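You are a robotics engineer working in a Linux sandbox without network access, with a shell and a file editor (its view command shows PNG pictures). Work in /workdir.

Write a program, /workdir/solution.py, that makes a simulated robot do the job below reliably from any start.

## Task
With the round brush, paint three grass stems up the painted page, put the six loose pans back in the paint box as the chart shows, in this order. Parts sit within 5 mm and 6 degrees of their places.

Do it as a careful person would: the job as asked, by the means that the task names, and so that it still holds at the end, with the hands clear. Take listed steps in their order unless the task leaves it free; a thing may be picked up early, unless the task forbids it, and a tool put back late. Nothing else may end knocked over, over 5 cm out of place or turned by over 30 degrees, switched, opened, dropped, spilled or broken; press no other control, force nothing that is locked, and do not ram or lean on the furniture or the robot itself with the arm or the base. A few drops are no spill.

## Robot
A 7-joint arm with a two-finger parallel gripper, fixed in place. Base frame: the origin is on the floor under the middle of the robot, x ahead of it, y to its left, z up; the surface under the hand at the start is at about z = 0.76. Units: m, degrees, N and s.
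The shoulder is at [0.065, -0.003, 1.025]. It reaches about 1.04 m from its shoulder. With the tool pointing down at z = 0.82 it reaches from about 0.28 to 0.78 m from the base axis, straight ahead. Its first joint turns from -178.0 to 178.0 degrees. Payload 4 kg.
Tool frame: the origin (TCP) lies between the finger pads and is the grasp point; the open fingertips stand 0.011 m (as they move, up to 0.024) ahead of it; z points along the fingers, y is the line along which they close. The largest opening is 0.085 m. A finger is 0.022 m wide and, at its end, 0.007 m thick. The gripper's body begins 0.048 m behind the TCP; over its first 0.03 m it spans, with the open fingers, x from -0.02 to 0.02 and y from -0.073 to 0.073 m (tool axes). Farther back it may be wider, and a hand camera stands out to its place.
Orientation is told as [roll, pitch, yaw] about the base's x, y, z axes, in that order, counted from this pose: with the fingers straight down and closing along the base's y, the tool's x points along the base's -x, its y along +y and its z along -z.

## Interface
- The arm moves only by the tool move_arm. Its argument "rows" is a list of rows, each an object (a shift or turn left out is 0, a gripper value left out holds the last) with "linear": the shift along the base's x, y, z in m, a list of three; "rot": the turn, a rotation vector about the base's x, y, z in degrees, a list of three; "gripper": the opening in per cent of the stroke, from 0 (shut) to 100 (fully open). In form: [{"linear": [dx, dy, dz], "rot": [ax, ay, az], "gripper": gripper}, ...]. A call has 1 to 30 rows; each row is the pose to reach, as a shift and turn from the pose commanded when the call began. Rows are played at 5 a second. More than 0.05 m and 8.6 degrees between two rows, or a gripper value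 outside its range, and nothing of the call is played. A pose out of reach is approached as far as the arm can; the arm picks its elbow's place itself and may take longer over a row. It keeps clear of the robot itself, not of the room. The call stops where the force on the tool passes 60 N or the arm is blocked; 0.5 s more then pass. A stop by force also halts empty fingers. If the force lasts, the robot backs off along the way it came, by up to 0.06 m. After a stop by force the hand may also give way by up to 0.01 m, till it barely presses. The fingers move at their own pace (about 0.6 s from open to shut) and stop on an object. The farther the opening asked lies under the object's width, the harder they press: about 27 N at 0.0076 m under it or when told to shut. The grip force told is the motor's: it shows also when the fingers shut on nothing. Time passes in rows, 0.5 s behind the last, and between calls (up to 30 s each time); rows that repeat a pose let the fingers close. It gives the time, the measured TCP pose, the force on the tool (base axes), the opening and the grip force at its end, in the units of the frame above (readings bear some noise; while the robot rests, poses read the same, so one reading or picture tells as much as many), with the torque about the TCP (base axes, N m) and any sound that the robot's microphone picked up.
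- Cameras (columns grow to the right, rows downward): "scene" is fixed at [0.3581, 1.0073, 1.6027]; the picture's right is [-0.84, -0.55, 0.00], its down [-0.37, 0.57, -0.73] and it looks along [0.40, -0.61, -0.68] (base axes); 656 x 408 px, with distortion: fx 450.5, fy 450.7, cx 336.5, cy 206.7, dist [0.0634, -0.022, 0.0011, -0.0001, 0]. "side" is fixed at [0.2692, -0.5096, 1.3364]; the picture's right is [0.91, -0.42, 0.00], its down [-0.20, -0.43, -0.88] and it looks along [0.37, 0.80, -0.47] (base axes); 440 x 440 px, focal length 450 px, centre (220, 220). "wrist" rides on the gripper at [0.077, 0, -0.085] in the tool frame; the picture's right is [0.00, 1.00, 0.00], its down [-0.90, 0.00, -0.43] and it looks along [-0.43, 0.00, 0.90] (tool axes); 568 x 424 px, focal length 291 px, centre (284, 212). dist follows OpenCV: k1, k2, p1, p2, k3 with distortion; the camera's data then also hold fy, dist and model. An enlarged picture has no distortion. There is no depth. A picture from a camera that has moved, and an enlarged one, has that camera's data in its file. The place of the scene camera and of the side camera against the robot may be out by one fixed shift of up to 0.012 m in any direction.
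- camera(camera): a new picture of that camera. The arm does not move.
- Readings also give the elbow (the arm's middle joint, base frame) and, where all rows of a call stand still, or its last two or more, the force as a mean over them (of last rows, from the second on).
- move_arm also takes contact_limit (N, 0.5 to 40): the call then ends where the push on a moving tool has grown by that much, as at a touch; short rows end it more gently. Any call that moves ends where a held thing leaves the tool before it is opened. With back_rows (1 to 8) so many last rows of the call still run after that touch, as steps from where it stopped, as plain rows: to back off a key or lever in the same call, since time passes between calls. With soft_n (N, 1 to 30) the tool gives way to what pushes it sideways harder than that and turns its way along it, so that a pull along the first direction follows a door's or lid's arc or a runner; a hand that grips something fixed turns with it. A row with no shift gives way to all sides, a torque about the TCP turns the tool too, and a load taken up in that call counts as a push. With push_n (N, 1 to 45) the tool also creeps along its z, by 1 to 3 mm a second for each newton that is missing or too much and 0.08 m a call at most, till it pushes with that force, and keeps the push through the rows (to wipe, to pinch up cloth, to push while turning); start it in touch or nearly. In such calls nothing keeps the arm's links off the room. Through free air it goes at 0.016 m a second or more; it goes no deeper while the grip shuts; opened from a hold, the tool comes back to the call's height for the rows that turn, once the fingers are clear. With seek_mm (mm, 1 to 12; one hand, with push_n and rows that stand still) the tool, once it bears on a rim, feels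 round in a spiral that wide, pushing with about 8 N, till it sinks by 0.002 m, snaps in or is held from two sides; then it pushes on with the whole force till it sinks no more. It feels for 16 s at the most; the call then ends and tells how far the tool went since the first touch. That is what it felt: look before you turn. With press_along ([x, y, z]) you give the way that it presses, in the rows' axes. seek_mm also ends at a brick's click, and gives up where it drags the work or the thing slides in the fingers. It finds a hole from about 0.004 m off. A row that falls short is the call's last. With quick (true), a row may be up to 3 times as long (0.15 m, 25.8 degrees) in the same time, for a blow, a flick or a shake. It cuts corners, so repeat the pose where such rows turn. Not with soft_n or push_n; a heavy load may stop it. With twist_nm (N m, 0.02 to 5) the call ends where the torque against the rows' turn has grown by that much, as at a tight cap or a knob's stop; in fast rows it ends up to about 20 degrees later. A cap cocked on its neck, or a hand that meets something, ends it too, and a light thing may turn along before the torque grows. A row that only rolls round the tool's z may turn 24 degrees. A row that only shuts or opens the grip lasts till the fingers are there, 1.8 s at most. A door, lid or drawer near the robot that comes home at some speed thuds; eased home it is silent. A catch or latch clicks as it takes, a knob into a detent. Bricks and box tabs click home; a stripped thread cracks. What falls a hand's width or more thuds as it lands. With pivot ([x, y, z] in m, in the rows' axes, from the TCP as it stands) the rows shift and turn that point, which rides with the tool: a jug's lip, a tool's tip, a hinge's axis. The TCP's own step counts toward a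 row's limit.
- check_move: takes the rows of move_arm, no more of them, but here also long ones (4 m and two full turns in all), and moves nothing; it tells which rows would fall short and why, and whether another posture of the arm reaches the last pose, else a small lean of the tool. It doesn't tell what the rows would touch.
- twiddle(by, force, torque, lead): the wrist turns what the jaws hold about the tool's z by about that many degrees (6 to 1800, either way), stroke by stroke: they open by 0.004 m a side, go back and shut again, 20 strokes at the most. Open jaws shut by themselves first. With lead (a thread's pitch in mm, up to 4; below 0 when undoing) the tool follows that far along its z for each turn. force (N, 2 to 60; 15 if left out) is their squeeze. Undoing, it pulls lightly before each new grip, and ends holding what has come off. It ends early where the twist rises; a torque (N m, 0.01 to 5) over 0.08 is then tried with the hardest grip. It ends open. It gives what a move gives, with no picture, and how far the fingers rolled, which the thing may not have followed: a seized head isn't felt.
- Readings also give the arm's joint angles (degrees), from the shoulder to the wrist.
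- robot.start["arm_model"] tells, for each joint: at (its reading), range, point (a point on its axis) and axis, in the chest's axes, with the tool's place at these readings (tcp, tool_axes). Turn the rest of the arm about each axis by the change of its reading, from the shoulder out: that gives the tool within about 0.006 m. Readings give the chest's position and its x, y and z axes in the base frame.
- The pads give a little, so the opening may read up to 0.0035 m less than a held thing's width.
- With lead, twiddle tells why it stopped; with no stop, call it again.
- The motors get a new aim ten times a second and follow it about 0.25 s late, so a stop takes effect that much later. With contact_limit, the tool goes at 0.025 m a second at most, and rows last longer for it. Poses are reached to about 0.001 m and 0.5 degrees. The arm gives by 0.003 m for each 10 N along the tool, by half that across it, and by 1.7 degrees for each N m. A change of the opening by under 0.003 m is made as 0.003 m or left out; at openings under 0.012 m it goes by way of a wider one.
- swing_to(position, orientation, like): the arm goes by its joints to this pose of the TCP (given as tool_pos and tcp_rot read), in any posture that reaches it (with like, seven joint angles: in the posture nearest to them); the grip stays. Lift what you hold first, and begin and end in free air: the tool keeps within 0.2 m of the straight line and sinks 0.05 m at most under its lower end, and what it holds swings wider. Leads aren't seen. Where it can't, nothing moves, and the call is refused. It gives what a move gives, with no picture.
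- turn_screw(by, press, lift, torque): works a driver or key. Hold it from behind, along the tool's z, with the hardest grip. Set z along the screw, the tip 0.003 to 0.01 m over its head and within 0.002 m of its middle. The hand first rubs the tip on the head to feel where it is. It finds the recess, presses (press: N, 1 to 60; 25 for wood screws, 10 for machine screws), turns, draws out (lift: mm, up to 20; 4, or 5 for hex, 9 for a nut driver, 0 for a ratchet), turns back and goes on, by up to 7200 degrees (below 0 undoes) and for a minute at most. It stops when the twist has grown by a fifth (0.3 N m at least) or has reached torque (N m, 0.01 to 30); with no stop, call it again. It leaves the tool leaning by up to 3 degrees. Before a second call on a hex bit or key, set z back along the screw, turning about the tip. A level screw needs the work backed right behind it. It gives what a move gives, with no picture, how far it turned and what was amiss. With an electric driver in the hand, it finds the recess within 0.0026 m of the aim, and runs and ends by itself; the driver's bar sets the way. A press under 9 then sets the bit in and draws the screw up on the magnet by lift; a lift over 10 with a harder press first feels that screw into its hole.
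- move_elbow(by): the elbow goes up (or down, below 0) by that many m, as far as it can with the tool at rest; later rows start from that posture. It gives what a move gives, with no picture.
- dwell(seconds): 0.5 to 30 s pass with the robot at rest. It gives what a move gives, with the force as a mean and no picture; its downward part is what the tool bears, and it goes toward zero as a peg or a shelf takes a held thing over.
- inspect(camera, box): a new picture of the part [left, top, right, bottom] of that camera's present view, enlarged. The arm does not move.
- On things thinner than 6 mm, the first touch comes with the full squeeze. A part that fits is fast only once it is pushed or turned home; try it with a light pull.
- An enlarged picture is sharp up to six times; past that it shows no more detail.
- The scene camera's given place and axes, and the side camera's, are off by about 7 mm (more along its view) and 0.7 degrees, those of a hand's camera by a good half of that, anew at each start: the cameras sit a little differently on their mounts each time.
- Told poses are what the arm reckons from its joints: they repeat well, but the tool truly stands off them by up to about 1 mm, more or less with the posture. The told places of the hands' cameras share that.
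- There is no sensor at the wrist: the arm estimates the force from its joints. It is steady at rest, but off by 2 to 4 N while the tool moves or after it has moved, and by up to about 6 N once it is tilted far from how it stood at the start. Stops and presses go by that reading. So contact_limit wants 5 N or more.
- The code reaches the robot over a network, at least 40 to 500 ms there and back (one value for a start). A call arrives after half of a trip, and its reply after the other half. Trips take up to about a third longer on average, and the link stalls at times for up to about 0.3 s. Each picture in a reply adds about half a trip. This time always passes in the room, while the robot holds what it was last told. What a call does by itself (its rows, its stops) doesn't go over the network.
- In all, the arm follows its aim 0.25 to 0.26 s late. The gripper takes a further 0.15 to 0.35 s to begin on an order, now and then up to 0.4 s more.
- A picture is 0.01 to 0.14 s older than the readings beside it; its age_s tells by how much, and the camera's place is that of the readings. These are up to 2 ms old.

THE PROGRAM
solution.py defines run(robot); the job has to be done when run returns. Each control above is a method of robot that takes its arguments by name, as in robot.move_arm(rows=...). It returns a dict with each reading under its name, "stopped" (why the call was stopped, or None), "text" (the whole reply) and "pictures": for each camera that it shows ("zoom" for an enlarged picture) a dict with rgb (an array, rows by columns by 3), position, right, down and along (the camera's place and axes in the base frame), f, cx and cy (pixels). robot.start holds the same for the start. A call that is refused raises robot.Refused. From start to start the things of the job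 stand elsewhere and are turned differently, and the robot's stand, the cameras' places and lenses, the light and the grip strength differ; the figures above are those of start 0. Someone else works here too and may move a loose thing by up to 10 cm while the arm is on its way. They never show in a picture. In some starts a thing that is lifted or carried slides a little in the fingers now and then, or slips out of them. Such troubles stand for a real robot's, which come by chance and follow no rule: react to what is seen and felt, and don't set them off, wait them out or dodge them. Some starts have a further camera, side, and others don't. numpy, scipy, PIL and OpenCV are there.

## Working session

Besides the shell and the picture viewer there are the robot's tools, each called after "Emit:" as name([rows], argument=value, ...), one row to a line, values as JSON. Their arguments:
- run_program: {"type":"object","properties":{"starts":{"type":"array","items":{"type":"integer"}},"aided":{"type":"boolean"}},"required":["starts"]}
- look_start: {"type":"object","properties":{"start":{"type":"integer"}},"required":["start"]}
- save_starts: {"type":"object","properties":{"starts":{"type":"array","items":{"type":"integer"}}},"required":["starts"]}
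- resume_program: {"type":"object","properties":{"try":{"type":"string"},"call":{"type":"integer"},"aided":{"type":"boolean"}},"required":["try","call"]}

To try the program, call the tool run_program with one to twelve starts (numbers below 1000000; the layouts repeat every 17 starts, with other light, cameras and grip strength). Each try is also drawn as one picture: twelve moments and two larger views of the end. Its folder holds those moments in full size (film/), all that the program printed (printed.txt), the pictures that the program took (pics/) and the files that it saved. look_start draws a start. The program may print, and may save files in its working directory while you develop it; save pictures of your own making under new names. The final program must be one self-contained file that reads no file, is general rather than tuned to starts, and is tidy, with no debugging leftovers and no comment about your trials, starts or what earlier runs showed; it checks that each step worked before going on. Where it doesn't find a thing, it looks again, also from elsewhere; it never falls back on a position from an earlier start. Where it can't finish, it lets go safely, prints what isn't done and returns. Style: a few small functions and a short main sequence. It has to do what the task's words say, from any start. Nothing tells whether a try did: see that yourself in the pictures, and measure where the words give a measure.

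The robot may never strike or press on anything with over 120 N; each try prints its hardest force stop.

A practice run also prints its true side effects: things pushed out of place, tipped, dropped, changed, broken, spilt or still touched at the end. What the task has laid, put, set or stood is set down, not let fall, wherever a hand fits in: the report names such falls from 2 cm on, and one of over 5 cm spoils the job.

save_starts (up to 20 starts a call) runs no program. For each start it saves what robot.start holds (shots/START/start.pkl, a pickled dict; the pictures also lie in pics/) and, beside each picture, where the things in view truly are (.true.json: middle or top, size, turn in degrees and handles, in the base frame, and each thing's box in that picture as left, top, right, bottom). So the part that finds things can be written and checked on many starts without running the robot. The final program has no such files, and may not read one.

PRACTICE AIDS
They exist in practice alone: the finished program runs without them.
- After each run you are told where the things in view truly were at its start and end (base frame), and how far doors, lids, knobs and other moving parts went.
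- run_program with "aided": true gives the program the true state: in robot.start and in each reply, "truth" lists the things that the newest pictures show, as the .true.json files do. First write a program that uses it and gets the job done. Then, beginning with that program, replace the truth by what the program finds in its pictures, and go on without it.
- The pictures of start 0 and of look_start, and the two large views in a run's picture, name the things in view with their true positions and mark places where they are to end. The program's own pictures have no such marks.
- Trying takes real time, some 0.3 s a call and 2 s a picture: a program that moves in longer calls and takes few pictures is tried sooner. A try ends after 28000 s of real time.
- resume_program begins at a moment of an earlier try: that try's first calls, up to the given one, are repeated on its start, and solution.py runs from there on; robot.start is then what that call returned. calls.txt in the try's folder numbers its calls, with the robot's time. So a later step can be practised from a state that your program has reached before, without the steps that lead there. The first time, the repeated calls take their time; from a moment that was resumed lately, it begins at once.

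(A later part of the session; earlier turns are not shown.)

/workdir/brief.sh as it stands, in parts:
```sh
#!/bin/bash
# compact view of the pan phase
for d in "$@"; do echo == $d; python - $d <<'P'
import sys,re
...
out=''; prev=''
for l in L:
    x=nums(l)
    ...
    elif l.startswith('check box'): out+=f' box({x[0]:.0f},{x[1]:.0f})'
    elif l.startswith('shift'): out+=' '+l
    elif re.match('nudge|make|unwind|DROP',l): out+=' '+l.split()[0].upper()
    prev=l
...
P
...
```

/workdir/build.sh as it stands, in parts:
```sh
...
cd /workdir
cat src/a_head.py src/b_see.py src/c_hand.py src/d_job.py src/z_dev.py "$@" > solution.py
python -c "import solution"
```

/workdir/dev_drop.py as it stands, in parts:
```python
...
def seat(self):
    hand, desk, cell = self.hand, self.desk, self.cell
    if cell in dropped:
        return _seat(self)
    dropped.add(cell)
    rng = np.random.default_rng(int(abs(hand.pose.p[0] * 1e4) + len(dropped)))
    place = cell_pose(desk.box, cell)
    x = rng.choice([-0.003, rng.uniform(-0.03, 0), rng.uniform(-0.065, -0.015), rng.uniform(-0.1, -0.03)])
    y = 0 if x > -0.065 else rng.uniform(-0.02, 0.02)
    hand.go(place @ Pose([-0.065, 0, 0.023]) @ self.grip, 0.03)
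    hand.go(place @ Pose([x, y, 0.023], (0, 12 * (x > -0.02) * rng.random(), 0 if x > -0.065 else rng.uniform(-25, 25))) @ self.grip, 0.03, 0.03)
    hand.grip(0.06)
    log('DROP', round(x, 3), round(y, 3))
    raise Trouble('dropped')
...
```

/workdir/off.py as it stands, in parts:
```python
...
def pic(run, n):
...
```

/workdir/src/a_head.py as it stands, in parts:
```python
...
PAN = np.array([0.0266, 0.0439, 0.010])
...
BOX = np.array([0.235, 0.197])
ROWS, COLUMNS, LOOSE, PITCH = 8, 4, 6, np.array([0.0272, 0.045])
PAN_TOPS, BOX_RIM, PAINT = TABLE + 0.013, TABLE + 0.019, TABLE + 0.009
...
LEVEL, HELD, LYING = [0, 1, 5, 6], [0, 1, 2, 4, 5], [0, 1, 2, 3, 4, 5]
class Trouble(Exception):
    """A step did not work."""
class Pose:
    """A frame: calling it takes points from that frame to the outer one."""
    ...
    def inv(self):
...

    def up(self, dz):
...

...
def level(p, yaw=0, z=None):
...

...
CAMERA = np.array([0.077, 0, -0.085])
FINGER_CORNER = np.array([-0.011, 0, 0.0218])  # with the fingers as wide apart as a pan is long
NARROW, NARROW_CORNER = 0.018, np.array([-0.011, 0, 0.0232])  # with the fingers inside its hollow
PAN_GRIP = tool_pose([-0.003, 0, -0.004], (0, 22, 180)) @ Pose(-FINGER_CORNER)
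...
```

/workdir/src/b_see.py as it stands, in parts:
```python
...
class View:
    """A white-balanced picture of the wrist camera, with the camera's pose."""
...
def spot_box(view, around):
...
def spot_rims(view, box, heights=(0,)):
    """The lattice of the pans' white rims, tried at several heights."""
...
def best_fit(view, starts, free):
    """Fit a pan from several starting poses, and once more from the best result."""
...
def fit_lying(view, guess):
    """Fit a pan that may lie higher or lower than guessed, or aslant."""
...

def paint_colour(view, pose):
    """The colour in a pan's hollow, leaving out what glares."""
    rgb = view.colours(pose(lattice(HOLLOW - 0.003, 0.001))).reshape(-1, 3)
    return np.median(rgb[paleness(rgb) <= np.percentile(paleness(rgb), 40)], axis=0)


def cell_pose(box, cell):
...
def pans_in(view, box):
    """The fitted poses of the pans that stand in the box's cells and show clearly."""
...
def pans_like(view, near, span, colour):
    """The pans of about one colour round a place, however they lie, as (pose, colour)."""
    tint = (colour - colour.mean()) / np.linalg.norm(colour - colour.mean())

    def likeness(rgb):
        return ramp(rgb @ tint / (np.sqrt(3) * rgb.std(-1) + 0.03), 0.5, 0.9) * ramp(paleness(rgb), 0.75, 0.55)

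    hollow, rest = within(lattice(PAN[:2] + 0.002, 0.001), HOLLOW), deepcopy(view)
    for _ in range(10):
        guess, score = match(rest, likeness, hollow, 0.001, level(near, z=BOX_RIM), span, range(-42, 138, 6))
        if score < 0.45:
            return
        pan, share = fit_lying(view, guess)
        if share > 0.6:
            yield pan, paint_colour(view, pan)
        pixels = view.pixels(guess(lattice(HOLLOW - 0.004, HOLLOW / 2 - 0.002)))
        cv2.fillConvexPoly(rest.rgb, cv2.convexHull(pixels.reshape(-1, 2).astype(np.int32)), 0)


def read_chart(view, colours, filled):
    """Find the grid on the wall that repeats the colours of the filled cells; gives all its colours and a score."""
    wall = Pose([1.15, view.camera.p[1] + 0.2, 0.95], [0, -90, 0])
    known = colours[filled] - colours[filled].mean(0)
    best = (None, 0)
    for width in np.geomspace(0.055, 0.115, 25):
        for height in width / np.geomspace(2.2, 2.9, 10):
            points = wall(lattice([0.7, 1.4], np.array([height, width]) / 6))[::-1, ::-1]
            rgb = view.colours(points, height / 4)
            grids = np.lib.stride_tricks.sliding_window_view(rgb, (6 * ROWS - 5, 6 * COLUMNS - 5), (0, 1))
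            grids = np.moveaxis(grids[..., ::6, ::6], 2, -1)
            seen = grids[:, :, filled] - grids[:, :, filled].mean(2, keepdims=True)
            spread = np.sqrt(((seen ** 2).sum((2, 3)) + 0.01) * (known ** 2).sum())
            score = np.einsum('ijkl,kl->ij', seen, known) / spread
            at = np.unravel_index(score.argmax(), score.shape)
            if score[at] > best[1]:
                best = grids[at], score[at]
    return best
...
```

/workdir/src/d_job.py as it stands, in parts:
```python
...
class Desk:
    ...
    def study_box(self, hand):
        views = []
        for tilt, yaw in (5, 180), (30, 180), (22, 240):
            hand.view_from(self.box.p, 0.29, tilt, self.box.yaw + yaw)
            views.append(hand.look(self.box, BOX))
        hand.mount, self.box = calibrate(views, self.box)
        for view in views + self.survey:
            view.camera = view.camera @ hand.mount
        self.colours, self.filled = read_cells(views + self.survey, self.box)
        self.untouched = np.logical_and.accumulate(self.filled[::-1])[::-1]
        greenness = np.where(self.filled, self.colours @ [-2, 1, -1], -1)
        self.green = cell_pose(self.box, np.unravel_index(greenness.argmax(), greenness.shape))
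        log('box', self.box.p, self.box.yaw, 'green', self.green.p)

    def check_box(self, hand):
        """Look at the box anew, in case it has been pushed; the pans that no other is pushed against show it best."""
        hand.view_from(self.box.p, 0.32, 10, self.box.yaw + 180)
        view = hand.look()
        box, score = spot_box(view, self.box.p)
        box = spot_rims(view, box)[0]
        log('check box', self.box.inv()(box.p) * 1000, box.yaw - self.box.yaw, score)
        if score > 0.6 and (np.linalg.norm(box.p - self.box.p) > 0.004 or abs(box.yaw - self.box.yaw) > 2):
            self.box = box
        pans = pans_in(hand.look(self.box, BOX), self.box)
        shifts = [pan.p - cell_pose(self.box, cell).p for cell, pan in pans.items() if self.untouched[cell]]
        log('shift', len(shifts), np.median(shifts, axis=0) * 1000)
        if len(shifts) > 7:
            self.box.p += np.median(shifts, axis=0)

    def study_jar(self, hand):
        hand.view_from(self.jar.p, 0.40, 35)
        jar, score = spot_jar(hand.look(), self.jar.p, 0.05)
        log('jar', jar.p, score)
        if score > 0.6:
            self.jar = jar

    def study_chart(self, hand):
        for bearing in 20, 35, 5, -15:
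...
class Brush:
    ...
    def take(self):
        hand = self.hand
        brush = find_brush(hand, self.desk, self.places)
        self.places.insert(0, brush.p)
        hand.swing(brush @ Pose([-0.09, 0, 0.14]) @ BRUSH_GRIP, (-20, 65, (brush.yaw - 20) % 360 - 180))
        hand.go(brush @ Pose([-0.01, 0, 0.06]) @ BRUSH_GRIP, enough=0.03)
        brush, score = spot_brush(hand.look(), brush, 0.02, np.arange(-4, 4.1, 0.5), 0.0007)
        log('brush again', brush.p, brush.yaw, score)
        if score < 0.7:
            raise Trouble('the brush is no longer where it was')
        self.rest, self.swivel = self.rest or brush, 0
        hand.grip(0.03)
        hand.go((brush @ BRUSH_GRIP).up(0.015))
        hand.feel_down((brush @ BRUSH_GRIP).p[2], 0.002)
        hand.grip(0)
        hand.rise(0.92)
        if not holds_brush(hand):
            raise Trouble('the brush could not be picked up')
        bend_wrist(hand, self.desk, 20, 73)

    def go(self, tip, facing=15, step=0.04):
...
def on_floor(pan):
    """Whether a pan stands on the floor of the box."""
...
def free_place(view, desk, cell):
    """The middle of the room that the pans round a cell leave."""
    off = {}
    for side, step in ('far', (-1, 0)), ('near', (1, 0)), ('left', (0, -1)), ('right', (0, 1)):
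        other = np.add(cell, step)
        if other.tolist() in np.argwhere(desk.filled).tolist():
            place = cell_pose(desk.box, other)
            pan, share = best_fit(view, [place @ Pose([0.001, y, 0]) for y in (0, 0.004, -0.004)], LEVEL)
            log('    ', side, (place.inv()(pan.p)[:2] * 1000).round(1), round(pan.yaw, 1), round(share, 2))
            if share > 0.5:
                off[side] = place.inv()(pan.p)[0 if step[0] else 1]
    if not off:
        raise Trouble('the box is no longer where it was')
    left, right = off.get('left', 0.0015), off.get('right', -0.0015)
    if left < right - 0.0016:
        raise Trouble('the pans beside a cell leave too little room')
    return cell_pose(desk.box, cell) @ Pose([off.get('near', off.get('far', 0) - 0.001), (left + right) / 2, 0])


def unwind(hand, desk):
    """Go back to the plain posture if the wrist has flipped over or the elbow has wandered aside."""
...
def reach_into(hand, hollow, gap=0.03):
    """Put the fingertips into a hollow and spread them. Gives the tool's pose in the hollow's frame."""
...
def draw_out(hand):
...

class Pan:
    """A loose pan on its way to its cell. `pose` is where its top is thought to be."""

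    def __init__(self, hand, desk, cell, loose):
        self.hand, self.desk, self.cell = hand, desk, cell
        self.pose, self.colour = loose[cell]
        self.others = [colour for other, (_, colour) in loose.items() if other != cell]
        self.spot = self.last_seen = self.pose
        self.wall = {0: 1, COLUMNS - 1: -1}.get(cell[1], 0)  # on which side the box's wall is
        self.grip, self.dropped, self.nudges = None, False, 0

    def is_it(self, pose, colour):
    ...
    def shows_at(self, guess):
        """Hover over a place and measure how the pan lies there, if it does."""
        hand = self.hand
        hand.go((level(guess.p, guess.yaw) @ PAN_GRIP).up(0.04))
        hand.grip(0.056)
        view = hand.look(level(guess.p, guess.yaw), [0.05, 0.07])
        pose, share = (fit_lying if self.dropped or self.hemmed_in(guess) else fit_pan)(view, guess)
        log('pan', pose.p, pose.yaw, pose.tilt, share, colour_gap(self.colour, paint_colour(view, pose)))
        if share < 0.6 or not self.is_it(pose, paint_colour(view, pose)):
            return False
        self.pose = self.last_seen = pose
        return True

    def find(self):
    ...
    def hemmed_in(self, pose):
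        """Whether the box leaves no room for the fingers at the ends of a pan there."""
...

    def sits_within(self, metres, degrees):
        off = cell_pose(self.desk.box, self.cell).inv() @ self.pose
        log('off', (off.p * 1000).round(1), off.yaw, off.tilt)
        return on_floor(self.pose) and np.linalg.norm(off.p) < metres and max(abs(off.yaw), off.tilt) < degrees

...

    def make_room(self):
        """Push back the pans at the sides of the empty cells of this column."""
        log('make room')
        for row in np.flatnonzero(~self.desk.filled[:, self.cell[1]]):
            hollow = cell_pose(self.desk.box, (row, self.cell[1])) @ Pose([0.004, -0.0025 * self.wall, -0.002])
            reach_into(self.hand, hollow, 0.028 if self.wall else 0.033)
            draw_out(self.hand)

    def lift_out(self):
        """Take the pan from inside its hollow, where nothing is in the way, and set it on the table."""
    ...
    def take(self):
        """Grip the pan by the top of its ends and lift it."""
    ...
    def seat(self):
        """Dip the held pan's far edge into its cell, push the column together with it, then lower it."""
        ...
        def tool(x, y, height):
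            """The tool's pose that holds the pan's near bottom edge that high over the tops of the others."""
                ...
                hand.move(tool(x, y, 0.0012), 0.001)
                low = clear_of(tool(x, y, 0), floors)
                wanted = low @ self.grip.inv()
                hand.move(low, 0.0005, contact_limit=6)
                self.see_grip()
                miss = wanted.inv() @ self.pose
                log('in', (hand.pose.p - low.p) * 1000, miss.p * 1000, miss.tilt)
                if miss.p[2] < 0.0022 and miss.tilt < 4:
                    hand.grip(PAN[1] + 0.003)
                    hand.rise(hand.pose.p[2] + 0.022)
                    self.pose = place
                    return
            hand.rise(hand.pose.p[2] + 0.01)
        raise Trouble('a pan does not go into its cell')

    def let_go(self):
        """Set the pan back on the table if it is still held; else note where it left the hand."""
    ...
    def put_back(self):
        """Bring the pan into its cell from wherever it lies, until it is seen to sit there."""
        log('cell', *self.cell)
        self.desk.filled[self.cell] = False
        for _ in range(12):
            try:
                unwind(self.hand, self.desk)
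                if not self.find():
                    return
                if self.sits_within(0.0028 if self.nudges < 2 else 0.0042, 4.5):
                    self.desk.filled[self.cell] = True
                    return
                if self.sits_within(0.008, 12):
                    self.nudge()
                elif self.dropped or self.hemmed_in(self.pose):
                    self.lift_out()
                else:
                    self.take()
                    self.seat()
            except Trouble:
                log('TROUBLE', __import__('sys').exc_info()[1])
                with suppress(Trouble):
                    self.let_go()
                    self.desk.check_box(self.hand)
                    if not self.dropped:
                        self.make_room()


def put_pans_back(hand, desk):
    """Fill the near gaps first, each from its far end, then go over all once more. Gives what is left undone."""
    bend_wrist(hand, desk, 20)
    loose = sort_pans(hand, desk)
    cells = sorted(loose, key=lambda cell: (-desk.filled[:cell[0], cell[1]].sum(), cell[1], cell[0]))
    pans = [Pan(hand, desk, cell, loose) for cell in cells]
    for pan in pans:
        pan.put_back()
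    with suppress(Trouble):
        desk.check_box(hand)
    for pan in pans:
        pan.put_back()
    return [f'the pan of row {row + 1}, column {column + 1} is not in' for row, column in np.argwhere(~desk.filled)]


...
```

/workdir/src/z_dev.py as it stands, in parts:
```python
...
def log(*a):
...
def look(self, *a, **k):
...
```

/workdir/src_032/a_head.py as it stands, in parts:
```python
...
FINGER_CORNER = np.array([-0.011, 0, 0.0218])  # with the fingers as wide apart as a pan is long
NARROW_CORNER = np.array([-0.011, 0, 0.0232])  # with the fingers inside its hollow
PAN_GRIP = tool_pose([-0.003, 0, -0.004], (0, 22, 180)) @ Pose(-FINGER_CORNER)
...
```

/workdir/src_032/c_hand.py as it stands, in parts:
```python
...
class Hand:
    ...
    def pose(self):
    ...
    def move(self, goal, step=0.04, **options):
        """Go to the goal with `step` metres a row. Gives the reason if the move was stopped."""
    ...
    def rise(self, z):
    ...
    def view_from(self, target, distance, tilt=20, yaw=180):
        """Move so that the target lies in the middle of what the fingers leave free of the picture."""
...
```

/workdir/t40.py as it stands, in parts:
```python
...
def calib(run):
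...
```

View /workdir/m.png

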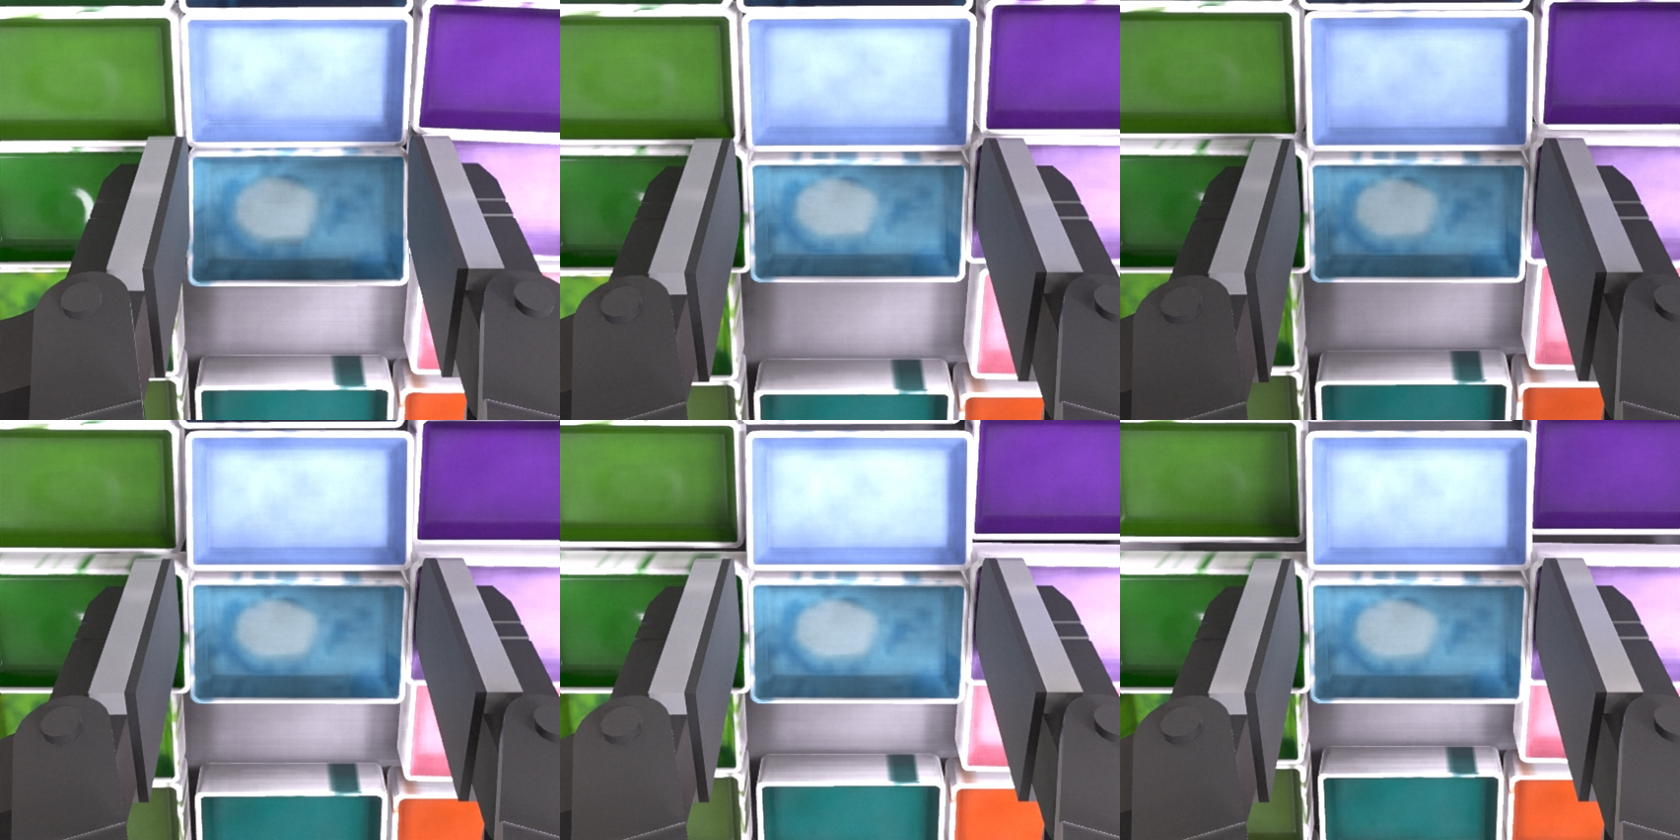

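```bash
cd /workdir; cp -r src src_036; python - <<'E'
p='src/b_see.py'; s=open(p).read()
s=s.replace('''def paint_colour(view, pose):''','''def fit_cell(view, place):
    """Fit the pan of a cell, even if it has been pushed aside or tipped."""
    plain = best_fit(view, [place @ Pose([0.001, y, 0]) for y in (0, 0.004, -0.004)], LEVEL)
    astray = (fit_lying(view, place @ Pose([0, y, 0])) for y in (0, 0.006, -0.006, 0.012, -0.012))
    return plain if plain[1] > 0.6 else max(astray, key=lambda found: found[1])


def paint_colour(view, pose):''')
open(p,'w').write(s)

p='src/d_job.py'; s=open(p).read()
old=s[s.index("    def check_box(self, hand):"):s.index("    def study_jar(self, hand):")]
new='''    def check_box(self, hand):
        """Measure the box anew, in case it has been pushed. Gives the filled cells whose pans may be astray."""
        hand.view_from(self.box.p, 0.32, 10, self.box.yaw + 180)
        view = hand.look()
        box, score = spot_box(view, self.box.p)
        box = spot_rims(view, box)[0]
        log('check box', self.box.inv()(box.p) * 1000, box.yaw - self.box.yaw, score)
        if score > 0.6 and (np.linalg.norm(box.p - self.box.p) > 0.004 or abs(box.yaw - self.box.yaw) > 2):
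            self.box = box
        pans = pans_in(hand.look(self.box, BOX), self.box)
        shifts = [pan.p - cell_pose(self.box, cell).p for cell, pan in pans.items() if self.untouched[cell]]
        log('shift', len(shifts), np.median(shifts, axis=0) * 1000)
        if len(shifts) > 7:
            self.box.p += np.median(shifts, axis=0)
        fine = [cell for cell, pan in pans.items() if self.seats(cell, pan, 0.0045, 6)]
        return [cell for cell in np.ndindex(ROWS, COLUMNS) if self.filled[cell] and cell not in fine]

    def seats(self, cell, pan, metres, degrees):
        """Whether a pan sits in a cell, to within that much."""
        off = cell_pose(self.box, cell).inv() @ pan
        return on_floor(pan) and np.linalg.norm(off.p) < metres and max(abs(off.yaw), off.tilt) < degrees

'''
s=s.replace(old,new)
s=s.replace("""        self.untouched = np.logical_and.accumulate(self.filled[::-1])[::-1]
""","""        self.untouched = np.logical_and.accumulate(self.filled[::-1])[::-1]  # no loose pan will push these
""")

s=s.replace("""            pan, share = best_fit(view, [place @ Pose([0.001, y, 0]) for y in (0, 0.004, -0.004)], LEVEL)
""","""            pan, share = fit_cell(view, place)
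""")
s=s.replace("""            if share > 0.5:
                off[side] =""","""            if share > 0.6 and not on_floor(pan):
                raise Trouble('a pan beside a cell is tipped')
            if share > 0.5:
                off[side] =""")

s=s.replace('''class Pan:
    """A loose pan''','''def hover(hand, pan):
    """A close picture of a pan's place, from where the fingers can go straight down on it."""
    pan = level(pan.p, pan.yaw)
    hand.go((pan @ PAN_GRIP).up(0.04))
    hand.grip(WIDE)
    return hand.look(pan, [0.05, 0.075])


def wall_side(cell):
    """On which side of a cell the box's wall is: 1 left, -1 right, else 0."""
    return {0: 1, COLUMNS - 1: -1}.get(cell[1], 0)


def nudge(hand, desk, cell, pan):
    """Shift a pan to the middle of its cell. By the box's wall, narrow fingers pull it by its near rim."""
    log('nudge')
    place, inward = cell_pose(desk.box, cell), -0.0015 * wall_side(cell)
    hollow = level(pan.p, pan.yaw, PAN_TOPS) if on_floor(pan) else pan
    if inward and on_floor(pan) and place.inv()(pan.p)[0] > 0.001:
        grip = Pose([-0.002, inward, 0]) @ reach_into(hand, hollow @ Pose([0, inward, 0]), NARROW)
    else:
        grip = reach_into(hand, hollow)
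    hand.move(place @ grip, 0.001, contact_limit=8)
    draw_out(hand)


def straighten(hand, desk, cells):
    """Set right the pans of these cells where they have been pushed aside or tipped."""
    for cell in cells:
        for _ in range(3):
            place = cell_pose(desk.box, cell)
            pan, share = fit_cell(hover(hand, place), place)
            log('astray', *cell, (place.inv()(pan.p) * 1000).round(1), pan.yaw - place.yaw, pan.tilt, share)
            if share < 0.6 or desk.seats(cell, pan, 0.004, 5):
                break
            nudge(hand, desk, cell, pan)


class Pan:
    """A loose pan''')
s=s.replace("""        self.wall = {0: 1, COLUMNS - 1: -1}.get(cell[1], 0)  # on which side the box's wall is
        self.grip, self.dropped, self.nudges = None, False, 0
""","""        self.wall, self.grip, self.dropped, self.nudges = wall_side(cell), None, False, 0
""")
s=s.replace("""        hand = self.hand
        hand.go((level(guess.p, guess.yaw) @ PAN_GRIP).up(0.04))
        hand.grip(0.056)
        view = hand.look(level(guess.p, guess.yaw), [0.05, 0.07])
""","""        view = hover(self.hand, guess)
""")
old=s[s.index("    def sits_within(self, metres, degrees):"):s.index("    def make_room(self):")]
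s=s.replace(old,"")
s=s.replace("""                    hand.grip(PAN[1] + 0.003)
                    hand.rise(hand.pose.p[2] + 0.022)
                    self.pose = place
""","""                    release(hand, low)
                    self.pose = place
""")
s=s.replace('''def hover(hand, pan):''','''def release(hand, tool):
    """Let go of a pan in its cell, with the tool no lower than this and without catching the pans beside it."""
    held_up = hand.pose.p[2] - tool.p[2]
    if held_up > 0.001:
        hand.move(hand.pose.up(held_up))
    hand.grip(PAN[1] + 0.003)
    log('release', held_up * 1000, (hand.pose.p[2] - tool.p[2]) * 1000)
    hand.move(hand.pose.up(0.003))
    hand.grip(WIDE)
    hand.rise(hand.pose.p[2] + 0.02)


def hover(hand, pan):''')
s=s.replace("hand.grip(0.056)","hand.grip(WIDE)")
old=s[s.index("        for _ in range(12):"):s.index("def put_pans_back(hand, desk):")]
new='''        for _ in range(10):
            try:
                unwind(hand, desk)
                if not self.find():
                    return
                log('off', ((off := cell_pose(desk.box, cell).inv() @ self.pose).p * 1000).round(1), off.yaw, off.tilt)
                if desk.seats(cell, self.pose, 0.0028 if self.nudges < 2 else 0.0042, 4.5):
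                    desk.filled[cell] = True
                    return
                if desk.seats(cell, self.pose, 0.008, 12):
                    nudge(hand, desk, cell, self.pose)
                    self.pose, self.nudges = cell_pose(desk.box, cell), self.nudges + 1
                elif self.dropped or self.hemmed_in(self.pose):
                    self.lift_out()
                else:
                    self.take()
                    self.seat()
            except Trouble:
                log('TROUBLE', __import__('sys').exc_info()[1])
                with suppress(Trouble):
                    self.let_go()
                    astray = desk.check_box(hand)
                    if not self.dropped:
                        straighten(hand, desk, astray)
                        self.make_room()


'''
s=s.replace(old,new)
s=s.replace("""        log('cell', *self.cell)
        self.desk.filled[self.cell] = False
""","""        hand, desk, cell = self.hand, self.desk, self.cell
        log('cell', *cell)
        desk.filled[cell] = False
""")
s=s.replace("""        desk.check_box(hand)
    for pan in pans:""","""        straighten(hand, desk, desk.check_box(hand))
    for pan in pans:""")
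open(p,'w').write(s)
p='src/a_head.py'; s=open(p).read()
s=s.replace("""FINGER_CORNER = np.array([-0.011, 0, 0.0218])""","""NARROW, WIDE = 0.018, 0.056  # openings that fit into a pan and round it
FINGER_CORNER = np.array([-0.011, 0, 0.0218])""").replace("NARROW, NARROW_CORNER = 0.018, np","NARROW_CORNER = np")
open(p,'w').write(s)
E
sed -i "s/elif l.startswith('shift'): out+=' '+l/elif re.match('shift|astray',l): out+=' {'+l+'}'\n    elif l.startswith('release'): out+=f' R{x[0]:.1f}>{x[1]:.1f}'/" brief.sh
./build.sh; cat > t44.py <<'E'
from t40 import *
import time
run='036_start113'; mount,box=calib(run)
for n,cells in (230,[(2,1),(2,3),(1,2)]),(269,[(2,1),(3,1),(3,3),(2,2),(4,2)]),(296,[(2,1),(1,1),(0,0)]),(326,[(2,1),(1,0),(3,0)]),(392,[(2,1)]),(484,[(2,1)]):
    v=View(pic(run,n),mount,0.044)
    for c in cells:
        t=time.time(); pl=cell_pose(box,c); p,s=fit_cell(v,pl)
        print(n,c,(pl.inv()(p.p)*1000).round(1),round(p.yaw-pl.yaw,1),round(p.tilt,1),round(s,2),on_floor(p),round(time.time()-t,2))
E
python t44.py; cat runs/03[0-5]*/log.txt | grep -E '^ +(far|near|left|right)' | awk '{print $1, $NF}' | sort -k2 -n | head -20
```

```text
230 (2, 1) [ 2.1 -1.7  0. ] 0.2 0.0 1.0 True 0.09
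230 (2, 3) [ 0.8 -1.2  0. ] -0.1 0.0 1.0 True 0.08
230 (1, 2) [ 0.6 -1.   0. ] 0.1 0.0 1.0 True 0.08
269 (2, 1) [-3.9  3.1 10.7] -3.7 17.0 0.42 False 2.04
269 (3, 1) [2.1 0.3 0. ] -0.3 0.0 0.96 True 0.07
269 (3, 3) [ 2.6 -3.1  0. ] -1.3 0.0 1.0 True 0.08
269 (2, 2) [-1.4  0.5  0. ] 0.5 0.0 1.0 True 0.07
269 (4, 2) [ 0.8 -1.1  0. ] 0.1 0.0 0.96 True 0.06
296 (2, 1) [0.6 9.1 5.6] -0.9 24.1 0.75 False 1.44
296 (1, 1) [ 3.5 -1.1  0. ] -0.8 0.0 0.93 True 0.09
296 (0, 0) [ 0.9 -1.6  0. ] 0.3 0.0 1.0 True 0.07
326 (2, 1) [1.9 7.4 4. ] -0.5 27.0 1.0 False 1.39
326 (1, 0) [1.6 0.8 0. ] 0.0 0.0 0.93 True 0.08
326 (3, 0) [1.9 1.7 0. ] 1.6 0.0 1.0 True 0.08
392 (2, 1) [-5.8 -0.1  0. ] -3.4 0.0 1.0 True 0.11
484 (2, 1) [-4.4  0.1  0. ] -3.6 0.0 1.0 True 0.11
left 0.07
left 0.14
left 0.14
left 0.23
left 0.25
left 0.25
far 0.86
left 0.86
far 0.89
far 0.89
far 0.89
far 0.89
far 0.89
far 0.89
far 0.89
far 0.89
far 0.89
far 0.89
far 0.89
far 0.89
```

```bash
cd /workdir && ls && wc -l src/* && cat src/a_head.py
```

```text
brief.sh
build.sh
cand_028.py
cand_032.py
cand_034.py
cand_036.py
chk.py
dev_brush.py
dev_crowd.py
dev_data.py
dev_deep.py
dev_drop.py
dev_inner.py
dev_pans.py
dev_rel.py
ex1.py
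ex10.py
ex11.py
ex12.py
ex2.py
ex3.py
ex4.py
ex5.py
ex6.py
ex7.py
ex8.py
ex9.py
final.sh
kin.py
lib.py
log.txt
m.png
mont.py
off.py
old_sol.py
ortho.py
pics
runs
shots
solution.py
src
src_016
src_022
src_028
src_032
src_036
start0
t1.py
t10.py
t11.py
t12.py
t13.py
t14.py
t15.py
t16.py
t17.py
t18.py
t2.py
t23.py
t24.py
t25.py
t26.py
t27.py
t28.py
t29.py
t3.py
t30.py
t31.py
t32.py
t33.py
t34.py
t35.py
t36.py
t37.py
t38.py
t39.py
t4.py
t40.py
t41.py
t42.py
t43.py
t44.py
t5.py
t6.py
t7.py
t8.py
t9.py
v
   91 src/a_head.py
  328 src/b_see.py
   97 src/c_hand.py
  591 src/d_job.py
   28 src/z_dev.py
 1135 total
"""Paint three grass stems up the painted page, then put the loose pans back as the chart shows."""
from contextlib import suppress
from copy import deepcopy

import cv2
import numpy as np
from scipy.ndimage import gaussian_filter1d
from scipy.optimize import least_squares, linear_sum_assignment
from scipy.spatial.transform import Rotation

# Heights and sizes of the things, in m.
TABLE, SHOULDER, REACH = 0.76, np.array([0.065, 0, 1.025]), 0.838
PAN = np.array([0.0266, 0.0439, 0.010])
HOLLOW = np.array([0.02442, 0.04105])
BOX = np.array([0.235, 0.197])
ROWS, COLUMNS, LOOSE, PITCH = 8, 4, 6, np.array([0.0272, 0.045])
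PAN_TOPS, BOX_RIM, PAINT = TABLE + 0.013, TABLE + 0.019, TABLE + 0.009
PAGE, PAPER = np.array([0.29, 0.21]), TABLE + 0.009
SPIRAL, LOOP_PITCH = np.array([0.279, 0.02]), 0.0127
JAR_RADIUS, WATER, OVER_JARS = 0.039, TABLE + 0.046, TABLE + 0.135
BRUSH_LENGTH, BRUSH_RADIUS = 0.182, 0.006
BRUSH_SHAPE = ([0, 0.008, 0.015, 0.041, 0.055, 0.072, 0.090, 0.135, 0.182],  # way from the tip
               [0, 0.005, 0.0035, 0.005, 0.010, 0.012, 0.012, 0.010, 0.005])  # thickness there

# How unlike itself a paint may look from another side, see colour_gap.
SAME_COLOUR = 22

# The stems: how long, how far from the page's lower edge, and where across the page.
STEM, STEM_FOOT, LANES = 0.14, 0.028, (-0.06, -0.02, 0.02)

# What a fit of a pan may change: 0-2 its place, 3-5 its turn, 6 the seeming width of its rim.
LEVEL, HELD, LYING = [0, 1, 5, 6], [0, 1, 2, 4, 5], [0, 1, 2, 3, 4, 5]


class Trouble(Exception):
    """A step did not work."""


class Pose:
    """A frame: calling it takes points from that frame to the outer one."""

    def __init__(self, p=(0, 0, 0), rpy=(0, 0, 0), R=None):
        self.p = np.array(p, float)
        self.R = Rotation.from_euler('xyz', rpy, degrees=True).as_matrix() if R is None else R

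    def __call__(self, points):
        return np.asarray(points) @ self.R.T + self.p

    def __matmul__(self, other):
        return Pose(self(other.p), R=self.R @ other.R)

    def inv(self):
        return Pose(-self.p @ self.R, R=self.R.T)

    def up(self, dz):
        return Pose(self.p + [0, 0, dz], R=self.R)

    @property
    def yaw(self):
        return np.degrees(np.arctan2(self.R[1, 0], self.R[0, 0]))

    @property
    def tilt(self):
        return np.degrees(np.arccos(min(1, self.R[2, 2])))


def level(p, yaw=0, z=None):
    return Pose([p[0], p[1], p[2] if z is None else z], [0, 0, yaw])


def tool_pose(p, rpy):
    """A pose of the tool, with the angles counted as the robot tells them."""
    return Pose(p, rpy) @ Pose(rpy=(0, 180, 0))


# Places on the hand, and how it holds things (the tool's pose in the thing's frame).
CAMERA = np.array([0.077, 0, -0.085])
NARROW, WIDE = 0.018, 0.056  # openings that fit into a pan and round it
FINGER_CORNER = np.array([-0.011, 0, 0.0218])  # with the fingers as wide apart as a pan is long
NARROW_CORNER = np.array([-0.011, 0, 0.0232])  # with the fingers inside its hollow
PAN_GRIP = tool_pose([-0.003, 0, -0.004], (0, 22, 180)) @ Pose(-FINGER_CORNER)
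BRUSH_GRIP = tool_pose([0.0087, 0, 0.0208], (0, -20, 0))
BRUSH_PINCH = 0.016


def held_tip(swivel):
    """The held brush's tip in the tool's frame, x along the brush."""
    pinch = BRUSH_GRIP.inv() @ Pose([BRUSH_PINCH, 0, 0], (0, -swivel, 0))
    return pinch @ Pose([BRUSH_LENGTH / 2 - BRUSH_PINCH, 0, 0])
```

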